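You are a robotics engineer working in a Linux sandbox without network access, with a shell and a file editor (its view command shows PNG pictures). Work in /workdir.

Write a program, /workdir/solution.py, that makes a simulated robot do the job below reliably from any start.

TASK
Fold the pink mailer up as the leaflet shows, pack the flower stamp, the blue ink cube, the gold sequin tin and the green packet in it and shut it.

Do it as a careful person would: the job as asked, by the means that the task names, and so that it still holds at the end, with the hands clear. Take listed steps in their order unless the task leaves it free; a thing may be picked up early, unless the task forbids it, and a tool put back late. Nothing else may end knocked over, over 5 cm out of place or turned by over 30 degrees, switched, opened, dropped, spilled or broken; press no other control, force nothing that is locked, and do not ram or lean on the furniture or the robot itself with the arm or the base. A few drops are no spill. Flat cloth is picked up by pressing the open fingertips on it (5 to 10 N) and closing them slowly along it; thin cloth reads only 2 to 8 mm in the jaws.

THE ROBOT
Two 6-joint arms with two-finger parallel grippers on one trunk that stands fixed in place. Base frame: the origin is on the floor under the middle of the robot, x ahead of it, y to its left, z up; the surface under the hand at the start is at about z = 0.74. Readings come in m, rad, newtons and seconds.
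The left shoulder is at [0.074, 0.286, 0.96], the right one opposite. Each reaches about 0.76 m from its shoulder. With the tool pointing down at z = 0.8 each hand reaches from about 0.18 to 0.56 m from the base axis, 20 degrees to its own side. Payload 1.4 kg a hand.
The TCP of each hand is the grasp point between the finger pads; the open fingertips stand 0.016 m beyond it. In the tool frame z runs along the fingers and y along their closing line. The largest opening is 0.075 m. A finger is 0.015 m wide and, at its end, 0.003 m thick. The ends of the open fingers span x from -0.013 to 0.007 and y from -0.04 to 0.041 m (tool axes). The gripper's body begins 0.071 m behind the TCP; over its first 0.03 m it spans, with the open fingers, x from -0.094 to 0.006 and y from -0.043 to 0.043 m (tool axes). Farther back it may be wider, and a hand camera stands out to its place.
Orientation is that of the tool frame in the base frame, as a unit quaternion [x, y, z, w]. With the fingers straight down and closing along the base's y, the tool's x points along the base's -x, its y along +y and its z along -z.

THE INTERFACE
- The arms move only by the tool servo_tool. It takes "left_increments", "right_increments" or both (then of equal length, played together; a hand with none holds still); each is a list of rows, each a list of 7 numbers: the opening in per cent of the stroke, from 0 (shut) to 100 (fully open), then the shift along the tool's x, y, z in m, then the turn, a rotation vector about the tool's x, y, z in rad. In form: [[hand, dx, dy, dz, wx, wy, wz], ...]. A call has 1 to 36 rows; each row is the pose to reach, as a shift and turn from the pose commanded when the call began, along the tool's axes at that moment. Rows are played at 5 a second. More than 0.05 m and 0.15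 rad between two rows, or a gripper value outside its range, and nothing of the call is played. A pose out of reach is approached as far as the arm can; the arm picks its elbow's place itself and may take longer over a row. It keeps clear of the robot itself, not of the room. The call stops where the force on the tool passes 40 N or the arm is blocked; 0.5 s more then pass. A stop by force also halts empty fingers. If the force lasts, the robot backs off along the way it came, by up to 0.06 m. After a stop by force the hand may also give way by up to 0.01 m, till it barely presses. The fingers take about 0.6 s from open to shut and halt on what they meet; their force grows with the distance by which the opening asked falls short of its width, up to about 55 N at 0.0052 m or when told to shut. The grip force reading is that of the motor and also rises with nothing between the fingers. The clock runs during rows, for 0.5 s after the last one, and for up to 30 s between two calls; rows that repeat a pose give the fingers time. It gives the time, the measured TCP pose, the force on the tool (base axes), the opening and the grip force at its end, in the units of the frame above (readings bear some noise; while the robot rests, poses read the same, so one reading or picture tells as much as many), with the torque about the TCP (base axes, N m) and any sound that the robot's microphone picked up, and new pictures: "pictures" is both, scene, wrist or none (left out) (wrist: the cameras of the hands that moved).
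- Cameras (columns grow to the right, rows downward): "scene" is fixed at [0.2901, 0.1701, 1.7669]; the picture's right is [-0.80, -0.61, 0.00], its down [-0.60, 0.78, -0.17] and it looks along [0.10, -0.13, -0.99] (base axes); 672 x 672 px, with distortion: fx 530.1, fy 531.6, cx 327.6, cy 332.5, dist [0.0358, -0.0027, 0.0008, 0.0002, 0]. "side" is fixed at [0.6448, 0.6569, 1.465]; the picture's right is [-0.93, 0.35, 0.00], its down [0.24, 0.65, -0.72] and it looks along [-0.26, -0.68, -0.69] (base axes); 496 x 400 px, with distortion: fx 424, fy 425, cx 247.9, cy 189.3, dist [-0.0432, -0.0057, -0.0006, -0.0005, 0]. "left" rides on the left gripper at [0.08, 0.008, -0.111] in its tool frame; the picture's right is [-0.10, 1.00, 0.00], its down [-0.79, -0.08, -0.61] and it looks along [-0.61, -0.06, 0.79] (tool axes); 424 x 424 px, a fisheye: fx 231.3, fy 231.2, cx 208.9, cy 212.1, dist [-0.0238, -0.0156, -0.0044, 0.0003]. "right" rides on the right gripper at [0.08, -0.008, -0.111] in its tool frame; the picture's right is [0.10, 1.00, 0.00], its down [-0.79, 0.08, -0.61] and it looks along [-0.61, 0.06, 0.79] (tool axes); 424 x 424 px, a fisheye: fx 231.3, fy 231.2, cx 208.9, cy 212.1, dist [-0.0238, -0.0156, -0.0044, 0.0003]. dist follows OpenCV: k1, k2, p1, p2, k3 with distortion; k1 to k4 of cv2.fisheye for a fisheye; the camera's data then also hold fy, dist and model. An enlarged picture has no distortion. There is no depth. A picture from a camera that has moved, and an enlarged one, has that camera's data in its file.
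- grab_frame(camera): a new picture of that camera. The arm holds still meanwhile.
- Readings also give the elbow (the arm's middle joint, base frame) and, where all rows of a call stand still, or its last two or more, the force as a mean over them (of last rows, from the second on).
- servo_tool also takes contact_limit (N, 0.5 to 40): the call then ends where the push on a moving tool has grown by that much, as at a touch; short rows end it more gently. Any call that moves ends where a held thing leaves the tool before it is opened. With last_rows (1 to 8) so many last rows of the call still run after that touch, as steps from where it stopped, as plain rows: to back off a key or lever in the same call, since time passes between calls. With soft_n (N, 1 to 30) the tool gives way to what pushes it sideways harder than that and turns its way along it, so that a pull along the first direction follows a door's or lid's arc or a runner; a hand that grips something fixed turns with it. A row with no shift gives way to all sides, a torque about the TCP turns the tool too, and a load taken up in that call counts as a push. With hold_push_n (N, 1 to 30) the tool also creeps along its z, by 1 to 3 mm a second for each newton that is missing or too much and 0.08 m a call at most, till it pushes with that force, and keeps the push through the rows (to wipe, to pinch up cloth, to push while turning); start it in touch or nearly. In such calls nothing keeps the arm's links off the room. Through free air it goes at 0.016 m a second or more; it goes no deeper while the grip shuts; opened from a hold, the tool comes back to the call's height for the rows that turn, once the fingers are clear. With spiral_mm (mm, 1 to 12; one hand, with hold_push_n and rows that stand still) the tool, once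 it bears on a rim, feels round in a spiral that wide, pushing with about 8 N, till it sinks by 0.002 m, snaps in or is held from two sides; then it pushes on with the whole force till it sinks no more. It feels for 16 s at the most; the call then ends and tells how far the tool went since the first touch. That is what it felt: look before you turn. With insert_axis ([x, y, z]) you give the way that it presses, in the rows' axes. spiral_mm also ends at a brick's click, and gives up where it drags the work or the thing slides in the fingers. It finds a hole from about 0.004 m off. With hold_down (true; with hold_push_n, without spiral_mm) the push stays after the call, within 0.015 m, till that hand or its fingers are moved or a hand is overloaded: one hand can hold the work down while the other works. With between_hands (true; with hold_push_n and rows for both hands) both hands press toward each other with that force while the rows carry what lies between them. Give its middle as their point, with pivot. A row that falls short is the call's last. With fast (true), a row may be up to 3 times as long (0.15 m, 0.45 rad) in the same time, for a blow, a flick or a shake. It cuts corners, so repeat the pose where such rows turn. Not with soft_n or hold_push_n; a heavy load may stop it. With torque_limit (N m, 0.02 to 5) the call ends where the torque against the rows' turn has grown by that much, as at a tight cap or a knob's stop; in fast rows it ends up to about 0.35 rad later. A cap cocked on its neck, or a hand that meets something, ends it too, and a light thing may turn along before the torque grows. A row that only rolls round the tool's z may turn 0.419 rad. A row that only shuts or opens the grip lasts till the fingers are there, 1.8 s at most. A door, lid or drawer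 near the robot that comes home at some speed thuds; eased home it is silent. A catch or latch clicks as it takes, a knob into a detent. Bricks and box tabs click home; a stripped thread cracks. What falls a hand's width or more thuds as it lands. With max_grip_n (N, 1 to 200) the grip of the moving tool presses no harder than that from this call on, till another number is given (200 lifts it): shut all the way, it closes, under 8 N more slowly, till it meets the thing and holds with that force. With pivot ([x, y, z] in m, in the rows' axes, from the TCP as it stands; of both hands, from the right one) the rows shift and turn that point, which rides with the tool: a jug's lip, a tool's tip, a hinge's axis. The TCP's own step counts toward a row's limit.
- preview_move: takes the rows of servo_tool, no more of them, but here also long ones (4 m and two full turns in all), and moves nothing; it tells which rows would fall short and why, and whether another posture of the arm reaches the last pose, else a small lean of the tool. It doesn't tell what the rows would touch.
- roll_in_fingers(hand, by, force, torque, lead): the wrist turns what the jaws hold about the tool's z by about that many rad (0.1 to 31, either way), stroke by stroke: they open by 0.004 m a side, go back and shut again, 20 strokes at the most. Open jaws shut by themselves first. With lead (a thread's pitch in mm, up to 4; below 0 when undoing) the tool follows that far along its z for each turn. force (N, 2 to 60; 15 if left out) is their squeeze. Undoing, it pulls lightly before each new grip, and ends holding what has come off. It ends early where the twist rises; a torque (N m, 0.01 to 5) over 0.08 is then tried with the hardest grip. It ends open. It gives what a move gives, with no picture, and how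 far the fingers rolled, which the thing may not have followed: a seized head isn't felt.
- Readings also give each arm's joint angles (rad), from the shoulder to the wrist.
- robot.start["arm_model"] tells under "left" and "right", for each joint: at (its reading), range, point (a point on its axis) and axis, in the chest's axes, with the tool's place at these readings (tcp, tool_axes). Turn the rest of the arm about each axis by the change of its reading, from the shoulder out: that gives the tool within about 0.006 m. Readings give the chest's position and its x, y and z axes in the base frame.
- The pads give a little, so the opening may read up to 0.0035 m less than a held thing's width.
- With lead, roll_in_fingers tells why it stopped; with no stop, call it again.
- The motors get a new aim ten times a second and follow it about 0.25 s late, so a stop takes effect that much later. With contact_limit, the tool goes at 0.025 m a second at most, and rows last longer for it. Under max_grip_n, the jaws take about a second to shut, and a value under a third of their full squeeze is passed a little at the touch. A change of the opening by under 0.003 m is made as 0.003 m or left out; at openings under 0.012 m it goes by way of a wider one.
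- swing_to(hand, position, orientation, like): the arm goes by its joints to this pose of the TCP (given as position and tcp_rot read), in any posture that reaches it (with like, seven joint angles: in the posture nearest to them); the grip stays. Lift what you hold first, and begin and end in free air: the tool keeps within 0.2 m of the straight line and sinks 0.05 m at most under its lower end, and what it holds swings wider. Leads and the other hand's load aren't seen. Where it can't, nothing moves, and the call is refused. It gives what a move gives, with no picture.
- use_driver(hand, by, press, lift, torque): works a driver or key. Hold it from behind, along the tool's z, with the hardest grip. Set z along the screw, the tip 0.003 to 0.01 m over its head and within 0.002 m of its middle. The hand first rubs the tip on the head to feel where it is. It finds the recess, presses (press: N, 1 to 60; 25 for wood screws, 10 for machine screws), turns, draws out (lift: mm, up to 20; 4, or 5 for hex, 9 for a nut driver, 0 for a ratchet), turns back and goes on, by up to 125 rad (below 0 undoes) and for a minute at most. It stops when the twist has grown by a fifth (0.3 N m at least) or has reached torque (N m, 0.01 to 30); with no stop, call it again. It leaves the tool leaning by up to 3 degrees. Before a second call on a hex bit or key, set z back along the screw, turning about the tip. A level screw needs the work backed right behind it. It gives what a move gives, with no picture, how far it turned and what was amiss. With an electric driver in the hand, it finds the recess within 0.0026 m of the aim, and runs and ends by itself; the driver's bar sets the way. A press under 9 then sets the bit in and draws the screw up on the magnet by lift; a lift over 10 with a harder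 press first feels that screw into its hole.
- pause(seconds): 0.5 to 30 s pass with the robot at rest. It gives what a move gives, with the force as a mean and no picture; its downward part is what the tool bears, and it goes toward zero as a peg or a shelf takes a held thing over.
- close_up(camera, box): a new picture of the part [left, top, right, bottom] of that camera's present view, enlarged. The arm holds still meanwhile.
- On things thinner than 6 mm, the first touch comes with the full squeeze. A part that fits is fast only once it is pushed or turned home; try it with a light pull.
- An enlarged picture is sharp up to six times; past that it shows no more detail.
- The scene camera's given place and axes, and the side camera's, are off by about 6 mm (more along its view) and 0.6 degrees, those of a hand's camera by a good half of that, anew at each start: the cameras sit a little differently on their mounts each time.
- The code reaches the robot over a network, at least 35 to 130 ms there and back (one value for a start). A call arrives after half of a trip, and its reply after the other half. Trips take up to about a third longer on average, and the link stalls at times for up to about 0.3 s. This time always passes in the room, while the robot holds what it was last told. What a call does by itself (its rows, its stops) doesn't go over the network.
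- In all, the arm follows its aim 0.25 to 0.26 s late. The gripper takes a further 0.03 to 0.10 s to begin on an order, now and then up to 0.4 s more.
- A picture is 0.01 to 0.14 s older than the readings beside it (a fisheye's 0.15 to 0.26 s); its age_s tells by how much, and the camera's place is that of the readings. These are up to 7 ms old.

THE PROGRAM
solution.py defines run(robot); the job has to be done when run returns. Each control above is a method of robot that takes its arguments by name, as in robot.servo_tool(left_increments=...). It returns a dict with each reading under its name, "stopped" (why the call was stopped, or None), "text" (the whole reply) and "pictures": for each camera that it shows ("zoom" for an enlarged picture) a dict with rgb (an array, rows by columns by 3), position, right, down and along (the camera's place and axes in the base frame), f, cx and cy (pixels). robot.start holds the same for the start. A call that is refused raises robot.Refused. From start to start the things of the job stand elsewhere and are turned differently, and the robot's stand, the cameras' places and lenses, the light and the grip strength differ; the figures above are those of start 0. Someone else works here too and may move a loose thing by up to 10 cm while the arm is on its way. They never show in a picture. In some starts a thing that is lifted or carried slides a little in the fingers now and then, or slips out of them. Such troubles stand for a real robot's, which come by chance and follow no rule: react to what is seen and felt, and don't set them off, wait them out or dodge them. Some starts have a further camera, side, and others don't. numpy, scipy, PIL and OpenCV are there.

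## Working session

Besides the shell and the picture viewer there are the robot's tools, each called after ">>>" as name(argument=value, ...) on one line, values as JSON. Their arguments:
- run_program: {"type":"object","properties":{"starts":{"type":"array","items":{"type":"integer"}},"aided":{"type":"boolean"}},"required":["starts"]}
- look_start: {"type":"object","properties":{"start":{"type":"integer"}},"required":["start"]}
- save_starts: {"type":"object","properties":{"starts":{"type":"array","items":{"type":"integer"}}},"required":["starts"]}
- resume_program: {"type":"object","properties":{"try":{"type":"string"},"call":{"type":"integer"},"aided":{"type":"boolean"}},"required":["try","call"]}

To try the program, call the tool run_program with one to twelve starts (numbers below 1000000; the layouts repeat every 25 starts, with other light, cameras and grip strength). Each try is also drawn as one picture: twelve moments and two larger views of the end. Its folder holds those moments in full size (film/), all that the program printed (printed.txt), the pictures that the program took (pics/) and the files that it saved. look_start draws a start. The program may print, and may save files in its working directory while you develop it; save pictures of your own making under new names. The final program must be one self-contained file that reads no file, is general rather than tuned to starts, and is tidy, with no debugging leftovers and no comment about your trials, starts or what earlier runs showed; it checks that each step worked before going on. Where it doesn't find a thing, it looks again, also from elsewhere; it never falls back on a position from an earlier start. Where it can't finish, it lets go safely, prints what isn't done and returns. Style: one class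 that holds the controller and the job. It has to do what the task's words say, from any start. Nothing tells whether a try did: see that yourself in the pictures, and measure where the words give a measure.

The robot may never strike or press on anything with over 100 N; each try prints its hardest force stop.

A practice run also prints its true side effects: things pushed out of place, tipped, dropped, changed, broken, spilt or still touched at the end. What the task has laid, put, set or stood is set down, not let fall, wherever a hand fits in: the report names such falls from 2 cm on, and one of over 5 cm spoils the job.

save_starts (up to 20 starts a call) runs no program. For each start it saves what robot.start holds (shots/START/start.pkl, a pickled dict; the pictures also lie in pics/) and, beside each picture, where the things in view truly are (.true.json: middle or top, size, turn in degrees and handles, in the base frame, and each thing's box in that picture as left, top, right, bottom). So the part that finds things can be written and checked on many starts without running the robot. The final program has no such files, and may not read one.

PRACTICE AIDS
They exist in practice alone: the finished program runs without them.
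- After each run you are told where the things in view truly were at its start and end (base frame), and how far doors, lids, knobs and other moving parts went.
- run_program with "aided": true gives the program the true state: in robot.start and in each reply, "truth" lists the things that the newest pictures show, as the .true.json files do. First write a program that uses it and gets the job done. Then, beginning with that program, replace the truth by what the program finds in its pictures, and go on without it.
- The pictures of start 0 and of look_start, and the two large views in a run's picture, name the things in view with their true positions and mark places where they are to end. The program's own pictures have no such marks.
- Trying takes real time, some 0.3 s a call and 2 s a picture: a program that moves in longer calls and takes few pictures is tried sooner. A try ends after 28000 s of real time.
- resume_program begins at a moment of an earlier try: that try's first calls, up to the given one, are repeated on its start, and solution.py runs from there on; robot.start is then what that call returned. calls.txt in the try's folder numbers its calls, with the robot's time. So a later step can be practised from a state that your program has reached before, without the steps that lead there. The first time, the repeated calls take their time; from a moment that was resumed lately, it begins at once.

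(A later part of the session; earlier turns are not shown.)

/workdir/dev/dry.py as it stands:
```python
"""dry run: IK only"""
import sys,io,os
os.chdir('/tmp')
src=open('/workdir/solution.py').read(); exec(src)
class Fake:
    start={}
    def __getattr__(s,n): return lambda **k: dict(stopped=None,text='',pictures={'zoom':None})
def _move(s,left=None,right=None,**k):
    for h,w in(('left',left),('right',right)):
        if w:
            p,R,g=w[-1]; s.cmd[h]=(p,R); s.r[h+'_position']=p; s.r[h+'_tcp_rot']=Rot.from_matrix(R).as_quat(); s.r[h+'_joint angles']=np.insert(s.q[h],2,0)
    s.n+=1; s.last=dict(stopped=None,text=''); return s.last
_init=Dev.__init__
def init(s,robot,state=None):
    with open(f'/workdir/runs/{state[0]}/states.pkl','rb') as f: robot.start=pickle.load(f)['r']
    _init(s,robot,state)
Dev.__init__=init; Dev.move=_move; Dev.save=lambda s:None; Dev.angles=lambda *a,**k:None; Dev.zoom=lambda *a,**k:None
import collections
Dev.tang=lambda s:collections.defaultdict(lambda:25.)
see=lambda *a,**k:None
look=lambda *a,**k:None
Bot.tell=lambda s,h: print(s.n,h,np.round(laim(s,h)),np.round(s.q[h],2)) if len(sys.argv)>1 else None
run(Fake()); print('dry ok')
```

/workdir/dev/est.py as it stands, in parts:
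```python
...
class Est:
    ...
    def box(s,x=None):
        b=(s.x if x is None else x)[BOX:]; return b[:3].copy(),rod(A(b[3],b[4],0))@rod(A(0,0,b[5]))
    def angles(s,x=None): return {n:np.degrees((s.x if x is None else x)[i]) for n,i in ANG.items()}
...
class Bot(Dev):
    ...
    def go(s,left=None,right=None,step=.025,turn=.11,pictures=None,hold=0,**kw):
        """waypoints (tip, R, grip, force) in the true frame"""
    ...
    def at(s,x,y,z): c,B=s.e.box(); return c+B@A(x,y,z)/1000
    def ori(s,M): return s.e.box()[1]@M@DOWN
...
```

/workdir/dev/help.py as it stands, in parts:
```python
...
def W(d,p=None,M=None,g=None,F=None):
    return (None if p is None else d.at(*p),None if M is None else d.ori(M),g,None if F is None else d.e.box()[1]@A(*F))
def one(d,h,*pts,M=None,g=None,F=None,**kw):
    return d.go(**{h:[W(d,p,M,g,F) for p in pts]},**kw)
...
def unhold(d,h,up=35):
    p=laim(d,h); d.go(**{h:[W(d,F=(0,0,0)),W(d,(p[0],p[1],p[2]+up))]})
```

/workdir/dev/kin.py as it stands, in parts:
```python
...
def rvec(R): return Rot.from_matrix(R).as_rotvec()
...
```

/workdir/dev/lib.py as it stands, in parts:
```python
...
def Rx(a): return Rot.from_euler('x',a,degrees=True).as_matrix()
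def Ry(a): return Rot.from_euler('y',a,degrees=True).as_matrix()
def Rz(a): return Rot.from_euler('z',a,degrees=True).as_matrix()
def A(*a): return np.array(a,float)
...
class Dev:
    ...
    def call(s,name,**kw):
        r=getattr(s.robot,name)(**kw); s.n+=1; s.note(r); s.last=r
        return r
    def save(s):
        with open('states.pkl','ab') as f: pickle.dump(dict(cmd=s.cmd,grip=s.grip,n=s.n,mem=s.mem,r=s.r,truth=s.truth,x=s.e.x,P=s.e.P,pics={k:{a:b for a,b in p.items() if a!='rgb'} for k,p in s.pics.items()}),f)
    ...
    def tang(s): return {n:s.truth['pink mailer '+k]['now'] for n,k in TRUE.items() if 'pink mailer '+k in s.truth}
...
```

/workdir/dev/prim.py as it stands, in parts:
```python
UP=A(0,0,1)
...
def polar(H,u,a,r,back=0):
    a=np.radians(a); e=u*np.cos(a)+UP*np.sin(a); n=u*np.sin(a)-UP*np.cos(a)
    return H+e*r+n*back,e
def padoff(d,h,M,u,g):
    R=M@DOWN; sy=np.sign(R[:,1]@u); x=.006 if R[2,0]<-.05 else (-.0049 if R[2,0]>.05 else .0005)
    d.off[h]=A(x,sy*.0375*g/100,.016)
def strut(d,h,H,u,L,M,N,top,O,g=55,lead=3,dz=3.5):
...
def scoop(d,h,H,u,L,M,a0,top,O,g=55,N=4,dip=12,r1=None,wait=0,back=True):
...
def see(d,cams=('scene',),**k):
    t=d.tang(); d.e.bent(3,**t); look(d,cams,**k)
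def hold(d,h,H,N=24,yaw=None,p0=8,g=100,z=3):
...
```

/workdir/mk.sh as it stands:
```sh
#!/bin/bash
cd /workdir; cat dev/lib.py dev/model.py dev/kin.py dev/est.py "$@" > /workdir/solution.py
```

>>> resume_program(try="032_start12", call=43, aided=true)

```text
start 12: the program ran to its end; ended at 140 s after 30 calls; force stops 0; side effects: swap box is still touched; picture: runs/034_start12/film.png
truly, at the start (base frame, m): pink mailer middle [0.445, 0.045, 0.741], turned -89.0 degrees; flower stamp middle [0.395, -0.292, 0.757], turned -95.0 degrees; pink mailer inside top [0.449, 0.045, 0.743], turned -89.0 degrees; blue ink cube middle [0.467, -0.305, 0.757], turned -109.0 degrees; gold sequin tin middle [0.54, -0.319, 0.757], turned -101.0 degrees; green packet middle [0.611, -0.332, 0.757], turned -97.0 degrees; pink mailer front wall middle [0.353, 0.043, 0.741], turned to 0.0 degrees (shut 90.0, open 0.0); pink mailer right front ear middle [0.357, -0.08, 0.741], turned to -0.0 degrees (shut 90.0, open 0.0); pink mailer left front ear middle [0.351, 0.165, 0.741], turned to -0.0 degrees (shut 90.0, open 0.0); pink mailer right outer wall middle [0.449, -0.085, 0.741], turned to 0.0 degrees (shut 90.0, open 0.0); pink mailer left outer wall middle [0.442, 0.175, 0.741], turned to 0.0 degrees (shut 90.0, open 0.0); swap goods board middle [0.503, -0.312, 0.744], turned -101.0 degrees; pink mailer right inner wall middle [0.45, -0.154, 0.741], turned to 0.0 degrees (shut 90.0, open 0.0); pink mailer right wall top middle [0.449, -0.12, 0.741], turned to 0.0 degrees (shut 90.0, open 0.0); pink mailer left wall top middle [0.441, 0.21, 0.741], turned to 0.0 degrees (shut 90.0, open 0.0); pink mailer left inner wall middle [0.441, 0.244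, 0.741], turned to 0.0 degrees (shut 90.0, open 0.0)
truly, at the end (base frame, m): pink mailer middle [0.397, 0.126, 0.741], turned -84.0 degrees; flower stamp middle [0.395, -0.292, 0.757], turned -95.0 degrees; pink mailer inside top [0.401, 0.126, 0.743], turned -84.0 degrees; blue ink cube middle [0.467, -0.305, 0.757], turned -109.0 degrees; gold sequin tin middle [0.54, -0.319, 0.757], turned -101.0 degrees; green packet middle [0.611, -0.332, 0.757], turned -97.0 degrees; pink mailer left lid wing middle [0.523, 0.227, 0.844], turned to 91.0 degrees (shut 90.0, open 0.0); pink mailer front wall middle [0.305, 0.115, 0.742], turned to 1.3 degrees (shut 90.0, open 0.0); pink mailer right outer wall middle [0.412, -0.003, 0.742], turned to 0.8 degrees (shut 90.0, open 0.0); pink mailer right front ear middle [0.32, -0.006, 0.743], turned to 1.4 degrees (shut 90.0, open 0.0); pink mailer lid middle [0.547, 0.143, 0.826], turned to -5.8 degrees (shut 90.0, open 0.0); pink mailer left back ear middle [0.465, 0.257, 0.763], turned to 0.2 degrees (shut 90.0, open 0.0); pink mailer right wall top middle [0.416, -0.038, 0.742], turned to 0.1 degrees (shut 90.0, open 0.0); pink mailer back wall middle [0.48, 0.135, 0.764], turned to 46.1 degrees (shut 90.0, open 0.0); pink mailer tuck flap middle [0.613, 0.15, 0.883], turned to 0.1 degrees (shut 90.0, open 0.0); pink mailer right back ear middle [0.493, 0.013, 0.763], turned to -1.5 degrees (shut 90.0, open 0.0)
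truly, parts that move: pink mailer front wall turns from 90 (shut) to 0 (open) degrees: 0 at the start, 0 to 5.8 on the way, 1.3 at the end; pink mailer right front ear turns from 90 (shut) to 0 (open) degrees: -0 at the start, -0 to 1.7 on the way, 1.4 at the end; pink mailer left front ear turns from 90 (shut) to 0 (open) degrees: -0 at the start, -0 to -0 on the way, -0 at the end; pink mailer right outer wall turns from 90 (shut) to 0 (open) degrees: 0 at the start, 0 to 3.2 on the way, 0.8 at the end; pink mailer left outer wall turns from 90 (shut) to 0 (open) degrees: 0 at the start, 0 to 0 on the way, 0 at the end; pink mailer right inner wall turns from 90 (shut) to 0 (open) degrees: 0 at the start, 0 to 0.1 on the way, 0.1 at the end; pink mailer right wall top turns from 90 (shut) to 0 (open) degrees: 0 at the start, 0 to 0.1 on the way, 0.1 at the end; pink mailer left wall top turns from 90 (shut) to 0 (open) degrees: 0 at the start, 0 to 0 on the way, 0 at the end
[-0.1 -0.1 -0.4] rot=0.1 F=[-0.1  0.2  0.2] gap=40.9
   ang: front=0.8 back=0.0 lid=0.2* wingL=98.9* | [0.4, 0.122, 0.741] 5.0 0
RESYNC ['right hand out of reach, approached as far as the arm can: row 1 (row 1: the arm would meet the other arm; short by 0.016 m and 0.0 rad)']
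#59 t=116.5 r tip=[ -55.  -113.9   74.1] err=[-0.  -0.  -0.4] rot=0.1 F=[-1.1 -1.   0.1] gap=40.9
   ang: front=0.8 back=0.0 lid=0.2* wingL=98.9* | [0.4, 0.122, 0.741] 5.0 0
RESYNC ['left hand out of reach, approached as far as the arm can: row 1 (row 1: the arm would meet the other arm; short by 0.006 m and 0.017 rad)']
#60 t=117.2 l tip=[18.1 38.8  0.1] err=[ 0.1  0.  -0.2] rot=0.1 F=[ 0.8 -0.5 20.2] gap=74.8
#61 t=119.9 l tip=[185.4 111.6  92.7] err=[ -4.6   1.6 -17.3] rot=2.4 F=[ 4.3  0.6 -0.9] gap=33.6
#61 t=119.9 r tip=[-59.8 -73.5 100.4] err=[ 0.2 -3.5  0.4] rot=0.4 F=[0.  0.2 0.7] gap=40.9
   look [(206, 190), (461, 396), (501, 285)] [0.4012 0.1243 0.74  ] 4.23
   posture right 0
#62 t=121.7 r tip=[-23.3 -48.3  13.2] err=[ 1.7 -3.3  2.2] rot=0.6 F=[-0.  -0.4  0.3] gap=74.8
#63 t=123.3 r tip=[-26.8 -50.3   0.9] err=[-1.8 -5.3 -2.1] rot=0.5 F=[-0.3 -0.4 11.3] gap=74.5
#64 t=124.3 r tip=[-29.3 -53.1  -2.4] err=[-4.3 -8.1 -5.4] rot=0.9 F=[-0.6 -0.9 22.5] gap=74.5
#65 t=125.7 l tip=[183.   84.9  15.3] err=[ -9.    3.9 -14.7] rot=2.5 F=[ 2.  -0.9  0.1] gap=33.6
#66 t=127.1 l tip=[182.   87.6  13.7] err=[-10.    2.6 -16.3] rot=2.6 F=[-3.   0.8  0.1] gap=2.0
   ang: front=0.8 back=0.6 lid=-0.5 wingL=90.7 | [0.401, 0.124, 0.741] 4.0 0
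#67 t=129.3 l tip=[158.9  88.5  82.6] err=[  7.1   3.5 -14.4] rot=1.2 F=[ 6.  -0.  -6.5] gap=2.0
   ang: front=5.8 back=24.7 lid=-11.7 wingL=89.5 | [0.398, 0.126, 0.75] 6.0 6
#68 t=131.4 l tip=[101.8  90.5 124.7] err=[ 9.9  5.5 -4.6] rot=2.8 F=[ 6.9  0.8 -6.1] gap=2.2
   ang: front=4.5 back=59.1 lid=-13.3 wingL=89.9 | [0.396, 0.127, 0.748] 7.0 5
#69 t=132.8 l tip=[ 45.1  94.1 130.6] err=[10.   9.1  0.4] rot=4.3 F=[ 7.6  4.7 -4.3] gap=2.2
   ang: front=2.1 back=84.5 lid=-15.2 wingL=88.6 | [0.39, 0.129, 0.745] 10.0 2
#70 t=134.2 l tip=[ 10.2  96.2 125.1] err=[ 7.6 11.2  6.1] rot=5.2 F=[ 8.   4.7 -4.1] gap=2.2
   ang: front=1.4 back=100.1 lid=-20.2 wingL=86.7 | [0.384, 0.131, 0.743] 13.0 1
#72 t=139.0 l tip=[112.2  91.3 105.3] err=[-11.4   6.3 -14.5] rot=4.2 F=[-3.6  1.3  1.7] gap=2.2
#73 t=140.3 l tip=[117.   89.1 106.9] err=[ -6.6   4.1 -12.9] rot=2.8 F=[ 0.5  0.5 -0.3] gap=44.5
   ang: front=1.3 back=46.1 lid=-5.8 wingL=91.0 | [0.397, 0.126, 0.741] 6.0 0
```

```bash
cd /workdir; head -22 runs/034*/printed.txt | cut -c1-140
```

```text
#44 t=99.1 r tip=[151.  -48.9  57.4] err=[ 1.1  1.1 -4.6] rot=0.2 F=[ 2.4  1.3 -0. ] gap=75.0
#45 t=101.3 l tip=[ 99.2 201.  114.2] err=[-0.8  1.  -5.8] rot=0.3 F=[ 1.  -0.1  0.5] gap=40.9
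#45 t=101.3 r tip=[   1.2 -158.9   97.4] err=[ 1.2  1.1 -2.6] rot=0.2 F=[ 2.5  1.2 -0.3] gap=75.0
   look [(378, 353), (448, 319), (500, 379)] [0.3997 0.1211 0.74  ] 4.43
   posture left 0
#46 t=104.6 l tip=[20.5 38.   7.9] err=[-1.5 -2.  -3.1] rot=0.2 F=[-1.5 -0.1  1.2] gap=75.0
#47 t=106.2 l tip=[18.7 38.8  0.7] err=[-3.3 -1.2 -2.3] rot=0.4 F=[ 1.8  0.5 18.6] gap=74.8
#48 t=106.9 l tip=[18.1 38.9  0.1] err=[-3.9 -1.1 -2.9] rot=0.6 F=[ 1.  -0.3 20.4] gap=74.8
   posture right 0
RESYNC ['right hand out of reach, approached as far as the arm can: row 3 (row 3: the arm would meet the other arm; short by 0.012 m and 0.0
#49 t=108.1 r tip=[ -55.2 -114.5   73.1] err=[-0.6  0.  -0. ] rot=0.2 F=[ 1.6  0.8 -0.4] gap=59.9
RESYNC ['right hand out of reach, approached as far as the arm can: row 1 (row 1: the arm would meet the other arm; short by 0.025 m and 0.0
#50 t=108.9 r tip=[ -54.8 -114.7   74. ] err=[-0.5 -0.2 -0.5] rot=0.1 F=[0.8 0.9 0.2] gap=40.9
RESYNC ['right hand out of reach, approached as far as the arm can: row 1 (row 1: the arm would meet the other arm; short by 0.005 m and 0.0
#51 t=109.7 r tip=[ -54.8 -114.8   74. ] err=[-0.4 -0.3 -0.6] rot=0.2 F=[-1.1 -0.4  0.3] gap=40.9
RESYNC ['right hand out of reach, approached as far as the arm can: row 1 (row 1: the arm would meet the other arm; short by 0.023 m and 0.0
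#52 t=110.5 r tip=[ -54.8 -114.8   73.9] err=[-0.4 -0.3 -0.7] rot=0.2 F=[ 0.6  0.3 -0.1] gap=40.9
RESYNC ['right hand out of reach, approached as far as the arm can: row 2 (row 2: the arm would meet the other arm; short by 0.005 m and 0.0
#54 t=112.5 r tip=[ -55.  -114.    74.1] err=[-0.1 -0.1 -0.4] rot=0.1 F=[-1.  -0.4  0.5] gap=40.9
   ang: front=0.8 back=0.0 lid=0.2* wingL=98.9* | [0.4, 0.122, 0.741] 5.0 0
RESYNC ['right hand out of reach, approached as far as the arm can: row 1 (row 1: the arm would meet the other arm; short by 0.014 m and 0.0
#55 t=113.3 r tip=[ -55.  -114.    74.1] err=[-0.1 -0.1 -0.4] rot=0.1 F=[-0.3 -0.9  0.1] gap=40.9
```

```bash
cd /workdir; cat > dev/probe.py <<'E'
import re
def prev(d,ways):
    args={}
    for h,w in ways.items():
        p0,R0=d.cmd[h]
        args[h+'_increments']=[[float(g),*map(float,R0.T@(p-R@A(0,0,.016)-p0)),*map(float,rvec(R0.T@R))] for p,R,g in w]
    return d.robot.preview_move(**args)['text']
def room(d,L,R,show=False):
    """L,R=(p mm, M, grip); clearance in mm along the line between"""
    pl,pr=d.at(*L[0]),d.at(*R[0]); u=(pl-pr)*A(1,1,0); u/=np.linalg.norm(u)
    Rl,Rr=d.ori(L[1]),d.ori(R[1]); far=pr+A(0,-.15,.05)
    t=prev(d,{'left':[(d.cmd['left'][0],d.cmd['left'][1],L[2]),(pl,Rl,L[2]),(pl,Rl,L[2]),(pl,Rl,L[2])],'right':[(far,Rr,R[2]),(far,Rr,R[2]),(pr-u*.08,Rr,R[2]),(pr+u*.1,Rr,R[2])]})
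    if show: print(t)
    m=re.findall(r'row (\d): ([^;]*); short by ([\d.]+) m',t)
    return [(int(a),b[-22:],round(100-1000*float(c))) for a,b,c in m]
E
cat > dev/e20.py <<'E'
def run(robot):
    d=Bot(robot,('033_start12',45)); I=np.eye(3)
    print(room(d,((0,70,50),I,100),((0,-70,50),I,100),True))
    for nm,L,R in[('yy closed',((0,70,50),I,0),((0,-70,50),I,0)),
      ('fin-fin',((0,70,50),Rz(-90),100),((0,-70,50),Rz(90),100)),
      ('side-fin',((0,70,50),I,100),((0,-70,50),Rz(90),100)),
      ('side-fin c',((0,70,50),I,0),((0,-70,50),Rz(90),0)),
      ('x side-side',((70,-0,50),Rz(-90),100),((-70,0,50),Rz(90),55)),
      ('x side-side c',((70,-0,50),Rz(-90),0),((-70,0,50),Rz(90),0)),
      ('x cam-side',((70,-0,50),Rz(0),100),((-70,0,50),Rz(90),55)),
      ('lean10',((0,70,50),Rx(-10),100),((0,-70,50),Rx(10),100)),
      ('lean20',((0,70,50),Rx(-20),100),((0,-70,50),Rx(20),100)),
      ('lean30',((0,70,50),Rx(-30),100),((0,-70,50),Rx(30),100)),
      ('lean20 c',((0,70,50),Rx(-20),0),((0,-70,50),Rx(20),0)),
      ('lean20 fin',((0,70,50),Rx(-20)@Rz(-90),100),((0,-70,50),Rx(20)@Rz(90),100)),
      ('lean35 fin',((0,70,50),Rx(-35)@Rz(-90),100),((0,-70,50),Rx(35)@Rz(90),100)),
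      ]:
        print(nm,room(d,L,R))
    print('front strut')
    for yaw,p in((-90,15),(-90,30),(-60,30),(-30,15),(0,5),(30,5),(-110,30)):
        for y,lean in((-45,8),(-45,25),(-80,25)):
            L=((25,30,0),Rz(yaw)@Ry(-p),100)
            print(yaw,p,y,lean,room(d,L,((-124,y,0),Rx(lean)@Ry(-9)@Rz(90),55)),room(d,L,((-90,y,55),Rx(lean)@Ry(-9)@Rz(90),55)))
E
./mk.sh dev/help.py dev/prim.py dev/probe.py dev/e20.py
```

```text
(no output)
```

>>> resume_program(try="033_start12", call=45)

```text
start 12: the program ran to its end; ended at 105 s after 56 calls; force stops 0; side effects: none; picture: runs/035_start12/film.png
truly, at the start (base frame, m): pink mailer middle [0.445, 0.045, 0.741], turned -89.0 degrees; flower stamp middle [0.395, -0.292, 0.757], turned -95.0 degrees; pink mailer inside top [0.449, 0.045, 0.743], turned -89.0 degrees; blue ink cube middle [0.467, -0.305, 0.757], turned -109.0 degrees; gold sequin tin middle [0.54, -0.319, 0.757], turned -101.0 degrees; green packet middle [0.611, -0.332, 0.757], turned -97.0 degrees; pink mailer front wall middle [0.353, 0.043, 0.741], turned to 0.0 degrees (shut 90.0, open 0.0); pink mailer right front ear middle [0.357, -0.08, 0.741], turned to -0.0 degrees (shut 90.0, open 0.0); pink mailer left front ear middle [0.351, 0.165, 0.741], turned to -0.0 degrees (shut 90.0, open 0.0); pink mailer right outer wall middle [0.449, -0.085, 0.741], turned to 0.0 degrees (shut 90.0, open 0.0); pink mailer left outer wall middle [0.442, 0.175, 0.741], turned to 0.0 degrees (shut 90.0, open 0.0); swap goods board middle [0.503, -0.312, 0.744], turned -101.0 degrees; pink mailer right inner wall middle [0.45, -0.154, 0.741], turned to 0.0 degrees (shut 90.0, open 0.0); pink mailer right wall top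 middle [0.449, -0.12, 0.741], turned to 0.0 degrees (shut 90.0, open 0.0); pink mailer left wall top middle [0.441, 0.21, 0.741], turned to 0.0 degrees (shut 90.0, open 0.0); pink mailer left inner wall middle [0.441, 0.244, 0.741], turned to 0.0 degrees (shut 90.0, open 0.0)
truly, at the end (base frame, m): pink mailer middle [0.4, 0.122, 0.742], turned -86.0 degrees; flower stamp middle [0.395, -0.292, 0.757], turned -95.0 degrees; pink mailer inside top [0.404, 0.122, 0.743], turned -86.0 degrees; blue ink cube middle [0.467, -0.305, 0.757], turned -109.0 degrees; gold sequin tin middle [0.54, -0.319, 0.757], turned -101.0 degrees; green packet middle [0.611, -0.332, 0.757], turned -97.0 degrees; pink mailer right wall top middle [0.413, -0.043, 0.742], turned to 0.1 degrees (shut 90.0, open 0.0); pink mailer right outer wall middle [0.41, -0.008, 0.742], turned to 0.0 degrees (shut 90.0, open 0.0); pink mailer right inner wall middle [0.416, -0.077, 0.742], turned to 0.1 degrees (shut 90.0, open 0.0); pink mailer right back ear middle [0.501, 0.007, 0.742], turned to 0.3 degrees (shut 90.0, open 0.0); pink mailer right front ear middle [0.318, -0.007, 0.742], turned to -0.0 degrees (shut 90.0, open 0.0); pink mailer left back ear middle [0.482, 0.251, 0.742], turned to 0.2 degrees (shut 90.0, open 0.0); pink mailer left inner wall middle [0.384, 0.32, 0.742], turned to -0.0 degrees (shut 90.0, open 0.0); pink mailer left wall top middle [0.387, 0.286, 0.742], turned to 0.0 degrees (shut 90.0, open 0.0); pink mailer left outer wall middle [0.39, 0.251, 0.742], turned to 0.0 degrees (shut 90.0, open 0.0); pink mailer left lid wing middle [0.578, 0.219, 0.765], turned to 99.0 degrees (shut 90.0, open 0.0)
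truly, parts that move: pink mailer front wall turns from 90 (shut) to 0 (open) degrees: 0 at the start, 0 to 0 on the way, 0 at the end; pink mailer right front ear turns from 90 (shut) to 0 (open) degrees: -0 at the start, -0 to -0 on the way, -0 at the end; pink mailer left front ear turns from 90 (shut) to 0 (open) degrees: -0 at the start, -0 to -0 on the way, -0 at the end; pink mailer right outer wall turns from 90 (shut) to 0 (open) degrees: 0 at the start, 0 to 0 on the way, 0 at the end; pink mailer left outer wall turns from 90 (shut) to 0 (open) degrees: 0 at the start, 0 to 0 on the way, 0 at the end; pink mailer right inner wall turns from 90 (shut) to 0 (open) degrees: 0 at the start, 0 to 0.1 on the way, 0.1 at the end; pink mailer right wall top turns from 90 (shut) to 0 (open) degrees: 0 at the start, 0 to 0.1 on the way, 0.1 at the end; pink mailer left wall top turns from 90 (shut) to 0 (open) degrees: 0 at the start, 0 to 0 on the way, 0 at the end
right hand would fall short: row 4 (row 4: the arm can't take that pose from this posture; short by 0.099 m and 0.0 rad; no clear posture reaches the last pose from here; it does with the tool turned by [0.524, 0.035, 0.0] rad about the base axes)
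[(4, 'pose from this posture', 1)]
yy closed [(4, 'pose from this posture', 1)]
fin-fin [(3, 'uld meet the other arm', 85)]
side-fin [(4, 'uld meet the other arm', -23)]
side-fin c [(4, 'uld meet the other arm', -23)]
x side-side [(3, 'uld meet the other arm', 58)]
x side-side c [(3, 'uld meet the other arm', 58)]
x cam-side [(3, 'uld meet the other arm', 70)]
lean10 [(4, 'pose from this posture', 51)]
lean20 []
lean30 []
lean20 c []
lean20 fin [(4, 'uld meet the other arm', 50)]
lean35 fin []
front strut
-90 15 -45 8 [(3, " meet the robot's body", 30)] [(4, 'uld meet the other arm', 7)]
-90 15 -45 25 [(3, " meet the robot's body", 36)] [(4, 'uld meet the other arm', 35)]
-90 15 -80 25 [(3, " meet the robot's body", 55)] [(4, 'uld meet the other arm', 54)]
-90 30 -45 8 [(3, " meet the robot's body", 24)] [(4, 'uld meet the other arm', 27)]
-90 30 -45 25 [(3, " meet the robot's body", 31)] [(4, 'uld meet the other arm', 71)]
-90 30 -80 25 [(3, " meet the robot's body", 51)] []
-60 30 -45 8 [(3, " meet the robot's body", 32)] [(4, 'uld meet the other arm', -6)]
-60 30 -45 25 [(3, " meet the robot's body", 40)] [(4, 'uld meet the other arm', 45)]
-60 30 -80 25 [(3, " meet the robot's body", 58)] [(4, 'uld meet the other arm', 89)]
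-30 15 -45 8 [(3, " meet the robot's body", 33)] [(4, 'uld meet the other arm', -4)]
-30 15 -45 25 [(3, " meet the robot's body", 38)] [(4, 'uld meet the other arm', 24)]
-30 15 -80 25 [(3, " meet the robot's body", 56)] [(4, 'uld meet the other arm', 49)]
0 5 -45 8 [(3, " meet the robot's body", 33)] [(4, 'uld meet the other arm', 29)]
0 5 -45 25 [(3, " meet the robot's body", 38)] [(4, 'uld meet the other arm', 52)]
0 5 -80 25 [(3, " meet the robot's body", 56)] [(4, 'uld meet the other arm', 73)]
30 5 -45 8 [(3, " meet the robot's body", 33)] [(4, 'uld meet the other arm', 31)]
30 5 -45 25 [(3, " meet the robot's body", 38)] [(4, 'uld meet the other arm', 60)]
30 5 -80 25 [(3, " meet the robot's body", 56)] [(4, 'uld meet the other arm', 80)]
-110 30 -45 8 [(3, " meet the robot's body", 31)] [(4, 'uld meet the other arm', 45)]
-110 30 -45 25 [(3, " meet the robot's body", 38)] [(4, 'uld meet the other arm', 77)]
-110 30 -80 25 [(3, " meet the robot's body", 60)] []
```

```bash
cd /workdir; cat runs/035*/printed.txt | cut -c1-600
```

```text
right hand would fall short: row 4 (row 4: the arm can't take that pose from this posture; short by 0.099 m and 0.0 rad; no clear posture reaches the last pose from here; it does with the tool turned by [0.524, 0.035, 0.0] rad about the base axes)
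[(4, 'pose from this posture', 1)]
yy closed [(4, 'pose from this posture', 1)]
fin-fin [(3, 'uld meet the other arm', 85)]
side-fin [(4, 'uld meet the other arm', -23)]
side-fin c [(4, 'uld meet the other arm', -23)]
x side-side [(3, 'uld meet the other arm', 58)]
x side-side c [(3, 'uld meet the other arm', 58)]
x cam-side [(3, 'uld meet the other arm', 70)]
lean10 [(4, 'pose from this posture', 51)]
lean20 []
lean30 []
lean20 c []
lean20 fin [(4, 'uld meet the other arm', 50)]
lean35 fin []
front strut
-90 15 -45 8 [(3, " meet the robot's body", 30)] [(4, 'uld meet the other arm', 7)]
-90 15 -45 25 [(3, " meet the robot's body", 36)] [(4, 'uld meet the other arm', 35)]
-90 15 -80 25 [(3, " meet the robot's body", 55)] [(4, 'uld meet the other arm', 54)]
-90 30 -45 8 [(3, " meet the robot's body", 24)] [(4, 'uld meet the other arm', 27)]
-90 30 -45 25 [(3, " meet the robot's body", 31)] [(4, 'uld meet the other arm', 71)]
-90 30 -80 25 [(3, " meet the robot's body", 51)] []
-60 30 -45 8 [(3, " meet the robot's body", 32)] [(4, 'uld meet the other arm', -6)]
-60 30 -45 25 [(3, " meet the robot's body", 40)] [(4, 'uld meet the other arm', 45)]
-60 30 -80 25 [(3, " meet the robot's body", 58)] [(4, 'uld meet the other arm', 89)]
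-30 15 -45 8 [(3, " meet the robot's body", 33)] [(4, 'uld meet the other arm', -4)]
-30 15 -45 25 [(3, " meet the robot's body", 38)] [(4, 'uld meet the other arm', 24)]
-30 15 -80 25 [(3, " meet the robot's body", 56)] [(4, 'uld meet the other arm', 49)]
0 5 -45 8 [(3, " meet the robot's body", 33)] [(4, 'uld meet the other arm', 29)]
0 5 -45 25 [(3, " meet the robot's body", 38)] [(4, 'uld meet the other arm', 52)]
0 5 -80 25 [(3, " meet the robot's body", 56)] [(4, 'uld meet the other arm', 73)]
30 5 -45 8 [(3, " meet the robot's body", 33)] [(4, 'uld meet the other arm', 31)]
30 5 -45 25 [(3, " meet the robot's body", 38)] [(4, 'uld meet the other arm', 60)]
30 5 -80 25 [(3, " meet the robot's body", 56)] [(4, 'uld meet the other arm', 80)]
-110 30 -45 8 [(3, " meet the robot's body", 31)] [(4, 'uld meet the other arm', 45)]
-110 30 -45 25 [(3, " meet the robot's body", 38)] [(4, 'uld meet the other arm', 77)]
-110 30 -80 25 [(3, " meet the robot's body", 60)] []
```

```bash
cd /workdir; cat > dev/e21.py <<'E'
def run(robot):
    d=Bot(robot,('033_start12',45)); O='front back lid wingL'; h='right'
    hold(d,'left',(22,25),yaw=-95,p0=30)
    H=A(-61.5,-40,1.5)
    strut(d,h,H,-X,62.8,Rx(24)@Ry(-9)@Rz(90),11,60,O)
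    scoop(d,h,H-Y*15,-X,62.8,Rx(26)@Ry(-22)@Rz(90),d.tang()['front'],100,O,N=5)
    unhold(d,'left',60)
    d.go(left=[W(d,(190,110,110),Ry(-14),45)],right=[W(d,(-60,-70,100),Rz(20)@Ry(-28))],pictures='both')
    see(d,('left','right','scene'))
    hold(d,'right',(-25,-45),yaw=25,p0=28)
    h='left'; d.off[h]=A(0,0,.008)
    one(d,h,(192,81,80),(192,83,30),pictures='wrist'); one(d,h,(192,85,30),g=0,hold=4,max_grip_n=8); d.angles(O); print(d.r['left_grasp_force'])
    Hb=A(61.5,85,1.5)
    for a0,a1 in((0,30),(30,60),(60,85),(85,105)):
        w=[]
        for a in np.linspace(a0,a1,5)[1:]:
            p=Hb+Ry(-a)@A(130.5,0,28.5); w.append(W(d,p,Ry(-14-a*.42)))
        d.go(left=w,step=.015,pictures='both' if a1==105 else 'wrist'); d.angles(O)
    d.call('pause',seconds=2)
    w=[W(d,Hb+Ry(-a)@A(130.5,0,28.5),Ry(-14-a*.42)) for a in(90,75,60,52)]
    d.go(left=w,step=.02); d.go(left=[W(d,g=60)],hold=2,pictures='both',max_grip_n=200); d.angles(O)
    d.save()
E
./mk.sh dev/help.py dev/prim.py dev/e21.py; python3 dev/dry.py | tail -8
```

```text
   posture left 0
   posture right 0
0.1
dry ok
```

>>> resume_program(try="033_start12", call=45, aided=true)

```text
start 12: the program ran to its end; ended at 158 s after 27 calls; force stops 0; side effects: swap box is still touched; picture: runs/036_start12/film.png
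truly, at the start (base frame, m): pink mailer middle [0.445, 0.045, 0.741], turned -89.0 degrees; flower stamp middle [0.395, -0.292, 0.757], turned -95.0 degrees; pink mailer inside top [0.449, 0.045, 0.743], turned -89.0 degrees; blue ink cube middle [0.467, -0.305, 0.757], turned -109.0 degrees; gold sequin tin middle [0.54, -0.319, 0.757], turned -101.0 degrees; green packet middle [0.611, -0.332, 0.757], turned -97.0 degrees; pink mailer front wall middle [0.353, 0.043, 0.741], turned to 0.0 degrees (shut 90.0, open 0.0); pink mailer right front ear middle [0.357, -0.08, 0.741], turned to -0.0 degrees (shut 90.0, open 0.0); pink mailer left front ear middle [0.351, 0.165, 0.741], turned to -0.0 degrees (shut 90.0, open 0.0); pink mailer right outer wall middle [0.449, -0.085, 0.741], turned to 0.0 degrees (shut 90.0, open 0.0); pink mailer left outer wall middle [0.442, 0.175, 0.741], turned to 0.0 degrees (shut 90.0, open 0.0); swap goods board middle [0.503, -0.312, 0.744], turned -101.0 degrees; pink mailer right inner wall middle [0.45, -0.154, 0.741], turned to 0.0 degrees (shut 90.0, open 0.0); pink mailer right wall top middle [0.449, -0.12, 0.741], turned to 0.0 degrees (shut 90.0, open 0.0); pink mailer left wall top middle [0.441, 0.21, 0.741], turned to 0.0 degrees (shut 90.0, open 0.0); pink mailer left inner wall middle [0.441, 0.244, 0.741], turned to 0.0 degrees (shut 90.0, open 0.0)
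truly, at the end (base frame, m): pink mailer middle [0.407, 0.125, 0.741], turned -80.0 degrees; flower stamp middle [0.395, -0.292, 0.757], turned -95.0 degrees; pink mailer inside top [0.411, 0.125, 0.743], turned -80.0 degrees; blue ink cube middle [0.467, -0.305, 0.757], turned -109.0 degrees; gold sequin tin middle [0.54, -0.319, 0.757], turned -101.0 degrees; green packet middle [0.611, -0.332, 0.757], turned -97.0 degrees; pink mailer left lid wing middle [0.525, 0.233, 0.845], turned to 91.2 degrees (shut 90.0, open 0.0); pink mailer front wall middle [0.316, 0.109, 0.742], turned to 0.2 degrees (shut 90.0, open 0.0); pink mailer right outer wall middle [0.43, -0.003, 0.742], turned to 0.2 degrees (shut 90.0, open 0.0); pink mailer lid middle [0.555, 0.15, 0.827], turned to 0.1 degrees (shut 90.0, open 0.0); pink mailer right front ear middle [0.338, -0.012, 0.742], turned to 0.2 degrees (shut 90.0, open 0.0); pink mailer left back ear middle [0.468, 0.26, 0.763], turned to 0.2 degrees (shut 90.0, open 0.0); pink mailer back wall middle [0.49, 0.139, 0.764], turned to 44.0 degrees (shut 90.0, open 0.0); pink mailer right wall top middle [0.436, -0.038, 0.742], turned to 0.0 degrees (shut 90.0, open 0.0); pink mailer tuck flap middle [0.617, 0.161, 0.888], turned to 0.1 degrees (shut 90.0, open 0.0); pink mailer right back ear middle [0.51, 0.018, 0.763], turned to 0.3 degrees (shut 90.0, open 0.0)
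truly, parts that move: pink mailer front wall turns from 90 (shut) to 0 (open) degrees: 0 at the start, 0 to 0.8 on the way, 0.2 at the end; pink mailer right front ear turns from 90 (shut) to 0 (open) degrees: -0 at the start, -0 to 0.2 on the way, 0.2 at the end; pink mailer left front ear turns from 90 (shut) to 0 (open) degrees: -0 at the start, -0 to 0.2 on the way, 0.2 at the end; pink mailer right outer wall turns from 90 (shut) to 0 (open) degrees: 0 at the start, 0 to 0.2 on the way, 0.2 at the end; pink mailer left outer wall turns from 90 (shut) to 0 (open) degrees: 0 at the start, 0 to 0.5 on the way, 0.5 at the end; pink mailer right inner wall turns from 90 (shut) to 0 (open) degrees: 0 at the start, 0 to 0.1 on the way, 0.1 at the end; pink mailer right wall top turns from 90 (shut) to 0 (open) degrees: 0 at the start, 0 to 0.1 on the way, 0 at the end; pink mailer left wall top turns from 90 (shut) to 0 (open) degrees: 0 at the start, 0 to 0 on the way, -0 at the end
1.2
   ang: front=0.2 back=0.1 lid=-0.1 wingL=99.0* | [0.41, 0.124, 0.741] 8.0 0
#55 t=122.7 r tip=[-143.7  -55.2    4. ] err=[-1.7 -0.2 -0. ] rot=0.3 F=[-0.4 -1.   0.2] gap=41.2
#56 t=123.8 r tip=[-126.6  -54.7    2.7] err=[-0.6  0.3 -1.3] rot=0.4 F=[-1.2  0.6  0.3] gap=41.2
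#57 t=128.0 r tip=[-53.7 -54.5  46.9] err=[ 1.6  0.5 -1. ] rot=0.4 F=[-0.4 -0.2  0. ] gap=41.2
   ang: front=0.2 back=0.1 lid=-0.1* wingL=99.0* | [0.41, 0.123, 0.741] 8.0 0
#58 t=131.0 r tip=[-130.1  -53.    45.4] err=[ 1.1  2.  -3.4] rot=0.2 F=[ 0.1  0.7 -0.6] gap=41.2
   ang: front=0.2 back=0.1 lid=-0.1 wingL=99.0* | [0.41, 0.123, 0.741] 8.0 0
#59 t=133.0 l tip=[20.8 25.4 59.2] err=[-1.2  0.4 -3.8] rot=0.4 F=[-1.2  0.5 -1. ] gap=73.1
#60 t=137.3 l tip=[188.7 110.9 106.5] err=[-1.3  0.9 -3.5] rot=0.3 F=[-2.7  0.8  0. ] gap=33.0
#60 t=137.3 r tip=[-59.9 -68.7  97.5] err=[ 0.1  1.3 -2.5] rot=0.5 F=[-0.2 -0.8  0.2] gap=41.2
   look [(205, 197), (460, 393), (500, 271)] [0.4096 0.1234 0.74  ] 8.14
   posture right 0
#61 t=139.1 r tip=[-26.9 -44.6   9.8] err=[-1.9  0.4 -1.2] rot=0.4 F=[-0.1 -1.   0.8] gap=74.8
#62 t=140.7 r tip=[-28.3 -45.7   0.2] err=[-3.3 -0.7 -2.8] rot=0.4 F=[-2.3 -0.5 18.2] gap=74.5
#63 t=141.5 r tip=[-29.4 -46.9  -0.9] err=[-4.4 -1.9 -3.9] rot=0.6 F=[-2.  -0.8 21.2] gap=74.5
#64 t=143.1 l tip=[191.6  82.7  27.2] err=[-0.4 -0.3 -2.8] rot=0.2 F=[ 2.5 -1.  -1.6] gap=33.0
#65 t=144.7 l tip=[192.8  84.7  26.8] err=[ 0.8 -0.3 -3.2] rot=0.1 F=[ 0.5 -0.4 -0.4] gap=11.2
   ang: front=0.2 back=0.0 lid=-0.1 wingL=97.4 | [0.41, 0.124, 0.741] 8.0 0
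0.2
#66 t=146.8 l tip=[160.7  85.1  86.1] err=[ 0.4  0.1 -5.3] rot=0.5 F=[ 3.5 -0.9 -3.1] gap=2.8
   ang: front=0.2 back=26.2 lid=4.5 wingL=90.1 | [0.41, 0.124, 0.742] 8.0 0
#67 t=149.0 l tip=[102.8  85.6 125.4] err=[ 0.7  0.6 -3.4] rot=0.4 F=[ 4.3 -0.7 -2.4] gap=2.8
   ang: front=0.2 back=56.3 lid=4.2 wingL=90.6 | [0.41, 0.124, 0.741] 8.0 0
#68 t=150.4 l tip=[ 46.2  86.2 133. ] err=[ 1.7  1.2 -1. ] rot=0.3 F=[ 3.7  0.1 -1.9] gap=2.8
   ang: front=0.2 back=81.4 lid=2.3 wingL=90.2 | [0.41, 0.124, 0.741] 8.0 0
#69 t=151.8 l tip=[  5.7  86.8 123. ] err=[5.5 1.8 2.8] rot=2.2 F=[ 5.4  0.9 -0.5] gap=2.8
   ang: front=0.2 back=94.9 lid=5.6 wingL=90.4 | [0.407, 0.125, 0.741] 10.0 0
#71 t=156.4 l tip=[115.5  89.3 117.3] err=[-3.9  4.3 -4.6] rot=1.7 F=[-2.3  2.2  0.4] gap=2.8
#72 t=158.3 l tip=[117.4  86.1 117.8] err=[-2.   1.1 -4.1] rot=0.4 F=[-0.8  0.   0.1] gap=45.1
   ang: front=0.2 back=44.0 lid=0.1 wingL=91.2 | [0.407, 0.125, 0.741] 10.0 0
```

```bash
cd /workdir; head -14 runs/036*/printed.txt | cut -c1-140
```

```text
   posture left 0
#46 t=105.3 l tip=[22.  24.7  9. ] err=[ 0.  -0.3 -2. ] rot=0.4 F=[-2.3  0.2  0.2] gap=73.1
#47 t=106.9 l tip=[19.8 25.3  0.5] err=[-2.2  0.3 -2.5] rot=0.3 F=[ 1.   1.2 17.1] gap=72.8
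#48 t=107.7 l tip=[17.8 25.7 -0.1] err=[-4.1  0.7 -3.1] rot=0.6 F=[ 2.5  1.8 20.8] gap=72.8
#49 t=110.0 r tip=[-130.7  -37.1   28.2] err=[-1.4  2.9 -3.3] rot=0.3 F=[1.  2.4 0.1] gap=41.2
#50 t=110.8 r tip=[-130.1  -36.6    6.9] err=[-0.8  3.4 -2.6] rot=0.3 F=[-1.  -0.8  0.3] gap=41.2
#51 t=112.1 r tip=[-129.7  -39.    -0.4] err=[-1.9  1.   1.6] rot=0.6 F=[-3.9 -4.9 15. ] gap=41.2
#52 t=113.5 r tip=[-76.5 -24.9  13.9] err=[47.8 15.1 15.9] rot=10.4 F=[-0.  -0.4  0.2] gap=41.2
#53 t=119.3 r tip=[-79.  -49.4  49. ] err=[15.2 -9.4 -9.2] rot=4.4 F=[ 0.6 -0.   0.4] gap=41.2
   ang: front=0.2 back=0.1 lid=0.2* wingL=99.0* | [0.41, 0.124, 0.741] 8.0 0
#54 t=121.1 r tip=[-134.8  -40.4   51.6] err=[-0.4 -0.4 -2.8] rot=0.4 F=[-0.1  1.6 -1. ] gap=41.2
   ang: front=0.2 back=0.1 lid=-0.1 wingL=99.0* | [0.41, 0.124, 0.741] 8.0 0
#55 t=122.7 r tip=[-143.7  -55.2    4. ] err=[-1.7 -0.2 -0. ] rot=0.3 F=[-0.4 -1.   0.2] gap=41.2
#56 t=123.8 r tip=[-126.6  -54.7    2.7] err=[-0.6  0.3 -1.3] rot=0.4 F=[-1.2  0.6  0.3] gap=41.2
```

```bash
cd /workdir; cat >> dev/prim.py <<'E'
OTHER={'left':'right','right':'left'}
def strut(d,h,H,u,L,M,N,top,O,g=55,lead=3,dz=2.5):
    padoff(d,h,M,u,g); E=H+u*L; o=OTHER[h]; F0=d.force[o]@d.e.box()[1]
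    one(d,h,E+u*5+UP*30,M=M,g=g); one(d,h,E+u*5+UP*8)
    one(d,h,E+u*4-UP*dz,step=.005,hold=1)
    ts=(.25,.5,.75,1)
    d.go(**{h:[W(d,E+u*4*(1-t)-UP*dz,F=-u*N*t) for t in ts],o:[W(d,F=F0+u*N*.5*t) for t in ts]},hold=1,pictures='wrist'); d.angles(O)
    w=[]
    for a in range(5,top+1,5):
        p,e=polar(H,u,a,L,1.5); w.append(W(d,p+UP*lead,F=-e*N))
    d.go(**{h:w[:4]},step=.003,pictures='wrist'); d.angles(O)
    d.go(**{h:w[4:]},step=.004,pictures='wrist'); d.angles(O)
    p,e=polar(H,u,top-15,L+12)
    d.go(**{h:[W(d,p,F=(0,0,0)),W(d,p+u*20)],o:[W(d,F=F0)]},step=.015,pictures='wrist',hold=1); d.angles(O)
E
cat > dev/e22.py <<'E'
def run(robot):
    d=Bot(robot,('033_start12',45)); O='front back lid wingL'; h='right'
    hold(d,'left',(20,5),N=32,yaw=-95,p0=32)
    H=A(-61.5,-38,1.5)
    strut(d,h,H,-X,62.8,Rx(24)@Ry(-9)@Rz(90),10,60,O)
    scoop(d,h,H-Y*25,-X,62.8,Rx(30)@Ry(-22)@Rz(90),d.tang()['front'],100,O,N=5)
    d.save()
E
./mk.sh dev/help.py dev/prim.py dev/e22.py; python3 dev/dry.py | tail -8
```

```text
   posture left 0
dry ok
```

>>> resume_program(try="033_start12", call=45, aided=true)

```text
start 12: the program ran to its end; ended at 134 s after 16 calls; force stops 0; side effects: swap box is still touched; picture: runs/037_start12/film.png
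truly, at the start (base frame, m): pink mailer middle [0.445, 0.045, 0.741], turned -89.0 degrees; flower stamp middle [0.395, -0.292, 0.757], turned -95.0 degrees; pink mailer inside top [0.449, 0.045, 0.743], turned -89.0 degrees; blue ink cube middle [0.467, -0.305, 0.757], turned -109.0 degrees; gold sequin tin middle [0.54, -0.319, 0.757], turned -101.0 degrees; green packet middle [0.611, -0.332, 0.757], turned -97.0 degrees; pink mailer front wall middle [0.353, 0.043, 0.741], turned to 0.0 degrees (shut 90.0, open 0.0); pink mailer right front ear middle [0.357, -0.08, 0.741], turned to -0.0 degrees (shut 90.0, open 0.0); pink mailer left front ear middle [0.351, 0.165, 0.741], turned to -0.0 degrees (shut 90.0, open 0.0); pink mailer right outer wall middle [0.449, -0.085, 0.741], turned to 0.0 degrees (shut 90.0, open 0.0); pink mailer left outer wall middle [0.442, 0.175, 0.741], turned to 0.0 degrees (shut 90.0, open 0.0); swap goods board middle [0.503, -0.312, 0.744], turned -101.0 degrees; pink mailer right inner wall middle [0.45, -0.154, 0.741], turned to 0.0 degrees (shut 90.0, open 0.0); pink mailer right wall top middle [0.449, -0.12, 0.741], turned to 0.0 degrees (shut 90.0, open 0.0); pink mailer left wall top middle [0.441, 0.21, 0.741], turned to 0.0 degrees (shut 90.0, open 0.0); pink mailer left inner wall middle [0.441, 0.244, 0.741], turned to 0.0 degrees (shut 90.0, open 0.0)
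truly, at the end (base frame, m): pink mailer middle [0.4, 0.122, 0.741], turned -85.0 degrees; flower stamp middle [0.395, -0.292, 0.757], turned -95.0 degrees; pink mailer inside top [0.403, 0.122, 0.743], turned -85.0 degrees; blue ink cube middle [0.467, -0.305, 0.757], turned -109.0 degrees; gold sequin tin middle [0.54, -0.319, 0.757], turned -101.0 degrees; green packet middle [0.611, -0.332, 0.757], turned -97.0 degrees; pink mailer back wall middle [0.492, 0.129, 0.741], turned to 0.0 degrees (shut 90.0, open 0.0); pink mailer right front ear middle [0.318, -0.008, 0.742], turned to 0.0 degrees (shut 90.0, open 0.0); pink mailer front wall middle [0.307, 0.114, 0.742], turned to 0.0 degrees (shut 90.0, open 0.0); pink mailer left outer wall middle [0.389, 0.251, 0.742], turned to 0.0 degrees (shut 90.0, open 0.0); pink mailer left back ear middle [0.481, 0.251, 0.742], turned to 0.2 degrees (shut 90.0, open 0.0); pink mailer right outer wall middle [0.41, -0.008, 0.741], turned to 0.0 degrees (shut 90.0, open 0.0); pink mailer right back ear middle [0.501, 0.007, 0.742], turned to 0.3 degrees (shut 90.0, open 0.0); pink mailer left wall top middle [0.386, 0.286, 0.742], turned to 0.0 degrees (shut 90.0, open 0.0); pink mailer left front ear middle [0.298, 0.236, 0.742], turned to 0.0 degrees (shut 90.0, open 0.0); pink mailer right wall top middle [0.413, -0.043, 0.742], turned to 0.1 degrees (shut 90.0, open 0.0)
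truly, parts that move: pink mailer front wall turns from 90 (shut) to 0 (open) degrees: 0 at the start, 0 to 0.8 on the way, 0 at the end; pink mailer right front ear turns from 90 (shut) to 0 (open) degrees: -0 at the start, -0 to -0 on the way, 0 at the end; pink mailer left front ear turns from 90 (shut) to 0 (open) degrees: -0 at the start, -0 to -0 on the way, 0 at the end; pink mailer right outer wall turns from 90 (shut) to 0 (open) degrees: 0 at the start, 0 to 0 on the way, 0 at the end; pink mailer left outer wall turns from 90 (shut) to 0 (open) degrees: 0 at the start, 0 to 0 on the way, 0 at the end; pink mailer right inner wall turns from 90 (shut) to 0 (open) degrees: 0 at the start, 0 to 0.1 on the way, 0.1 at the end; pink mailer right wall top turns from 90 (shut) to 0 (open) degrees: 0 at the start, 0 to 0.1 on the way, 0.1 at the end; pink mailer left wall top turns from 90 (shut) to 0 (open) degrees: 0 at the start, 0 to 0 on the way, 0 at the end
   posture left 0
#46 t=105.3 l tip=[19.8  4.5  9.6] err=[-0.2 -0.5 -1.4] rot=0.2 F=[-0.9 -0.   0.2] gap=73.1
#47 t=106.9 l tip=[16.9  6.1  0.1] err=[-3.1  1.1 -2.9] rot=0.9 F=[ 1.8  2.7 20. ] gap=72.8
#48 t=107.9 l tip=[12.8  7.5 -1.7] err=[-7.2  2.5 -4.7] rot=0.9 F=[ 4.5  1.8 25.1] gap=72.8
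#49 t=108.7 l tip=[11.   8.6 -5.5] err=[-8.9  3.6 -8.5] rot=1.4 F=[ 2.9  1.2 26.2] gap=72.8
#50 t=109.5 l tip=[ 9.7  9.1 -6.2] err=[-10.3   4.1  -9.2] rot=1.8 F=[ 4.3  3.1 31.6] gap=72.5
#51 t=111.6 r tip=[-131.5  -36.    28.3] err=[-2.1  2.  -3.2] rot=0.2 F=[-0.8 -0.9  0.2] gap=41.2
#52 t=112.4 r tip=[-131.9  -36.     8.5] err=[-2.6  2.  -1. ] rot=0.2 F=[-0.  -0.1  0.5] gap=41.2
#53 t=113.8 r tip=[-129.5  -37.2    0.2] err=[-1.1  0.9  1.2] rot=0.4 F=[-1.3 -1.3  9.4] gap=41.2
#54 t=115.4 l tip=[ 7.5  8.8 -7.2] err=[-12.5   3.8 -10.2] rot=2.1 F=[13.1  3.9 37. ] gap=73.9
#54 t=115.4 r tip=[-116.8  -35.2    2.4] err=[7.5 2.8 3.4] rot=1.2 F=[-11.6  -1.9   0.1] gap=42.0
   ang: front=0.3 back=0.0 lid=0.1* wingL=99.0* | [0.4, 0.122, 0.741] 5.0 0
#55 t=118.0 r tip=[-81.1 -31.3  30.9] err=[39.9  6.7  6.3] rot=8.7 F=[-0.4 -0.3 -0.5] gap=41.2
   ang: front=0.0 back=-0.0 lid=0.1* wingL=99.0* | [0.4, 0.122, 0.741] 5.0 0
#56 t=121.8 r tip=[-88.9 -45.7  47.5] err=[  5.3  -7.7 -10.6] rot=2.4 F=[-4.3  0.3  0.7] gap=40.9
   ang: front=0.0 back=0.0 lid=0.1* wingL=99.0* | [0.4, 0.122, 0.741] 5.0 0
#57 t=123.5 l tip=[10.2  9.3 -6.2] err=[-9.7  4.3 -9.2] rot=2.0 F=[ 4.5  2.1 29.9] gap=74.5
#57 t=123.5 r tip=[-134.6  -38.3   50.6] err=[-0.2 -0.3 -3.8] rot=0.2 F=[ 0.2  1.  -1. ] gap=41.2
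   ang: front=0.0 back=0.0 lid=0.1 wingL=99.0* | [0.4, 0.122, 0.741] 5.0 0
#58 t=125.1 r tip=[-144.8  -64.3    1.4] err=[-2.7 -1.3 -2.6] rot=0.3 F=[-2.1 -1.1  4.4] gap=41.2
#59 t=126.3 r tip=[-142.9  -65.1    0.4] err=[-16.7  -2.   -3.6] rot=3.9 F=[-9.8 -7.3 17. ] gap=41.4
#60 t=130.5 r tip=[-55.4 -63.   46.5] err=[-0.1  0.  -1.5] rot=0.4 F=[-0.4  0.   0.7] gap=41.2
   ang: front=0.0 back=0.0 lid=0.1* wingL=99.0* | [0.4, 0.122, 0.741] 5.0 0
#61 t=133.5 r tip=[-131.4  -62.2   44.6] err=[-0.2  0.8 -4.2] rot=0.3 F=[ 0.5  0.2 -0.8] gap=41.2
   ang: front=0.0 back=0.0 lid=0.1* wingL=99.0* | [0.4, 0.122, 0.741] 5.0 0
```

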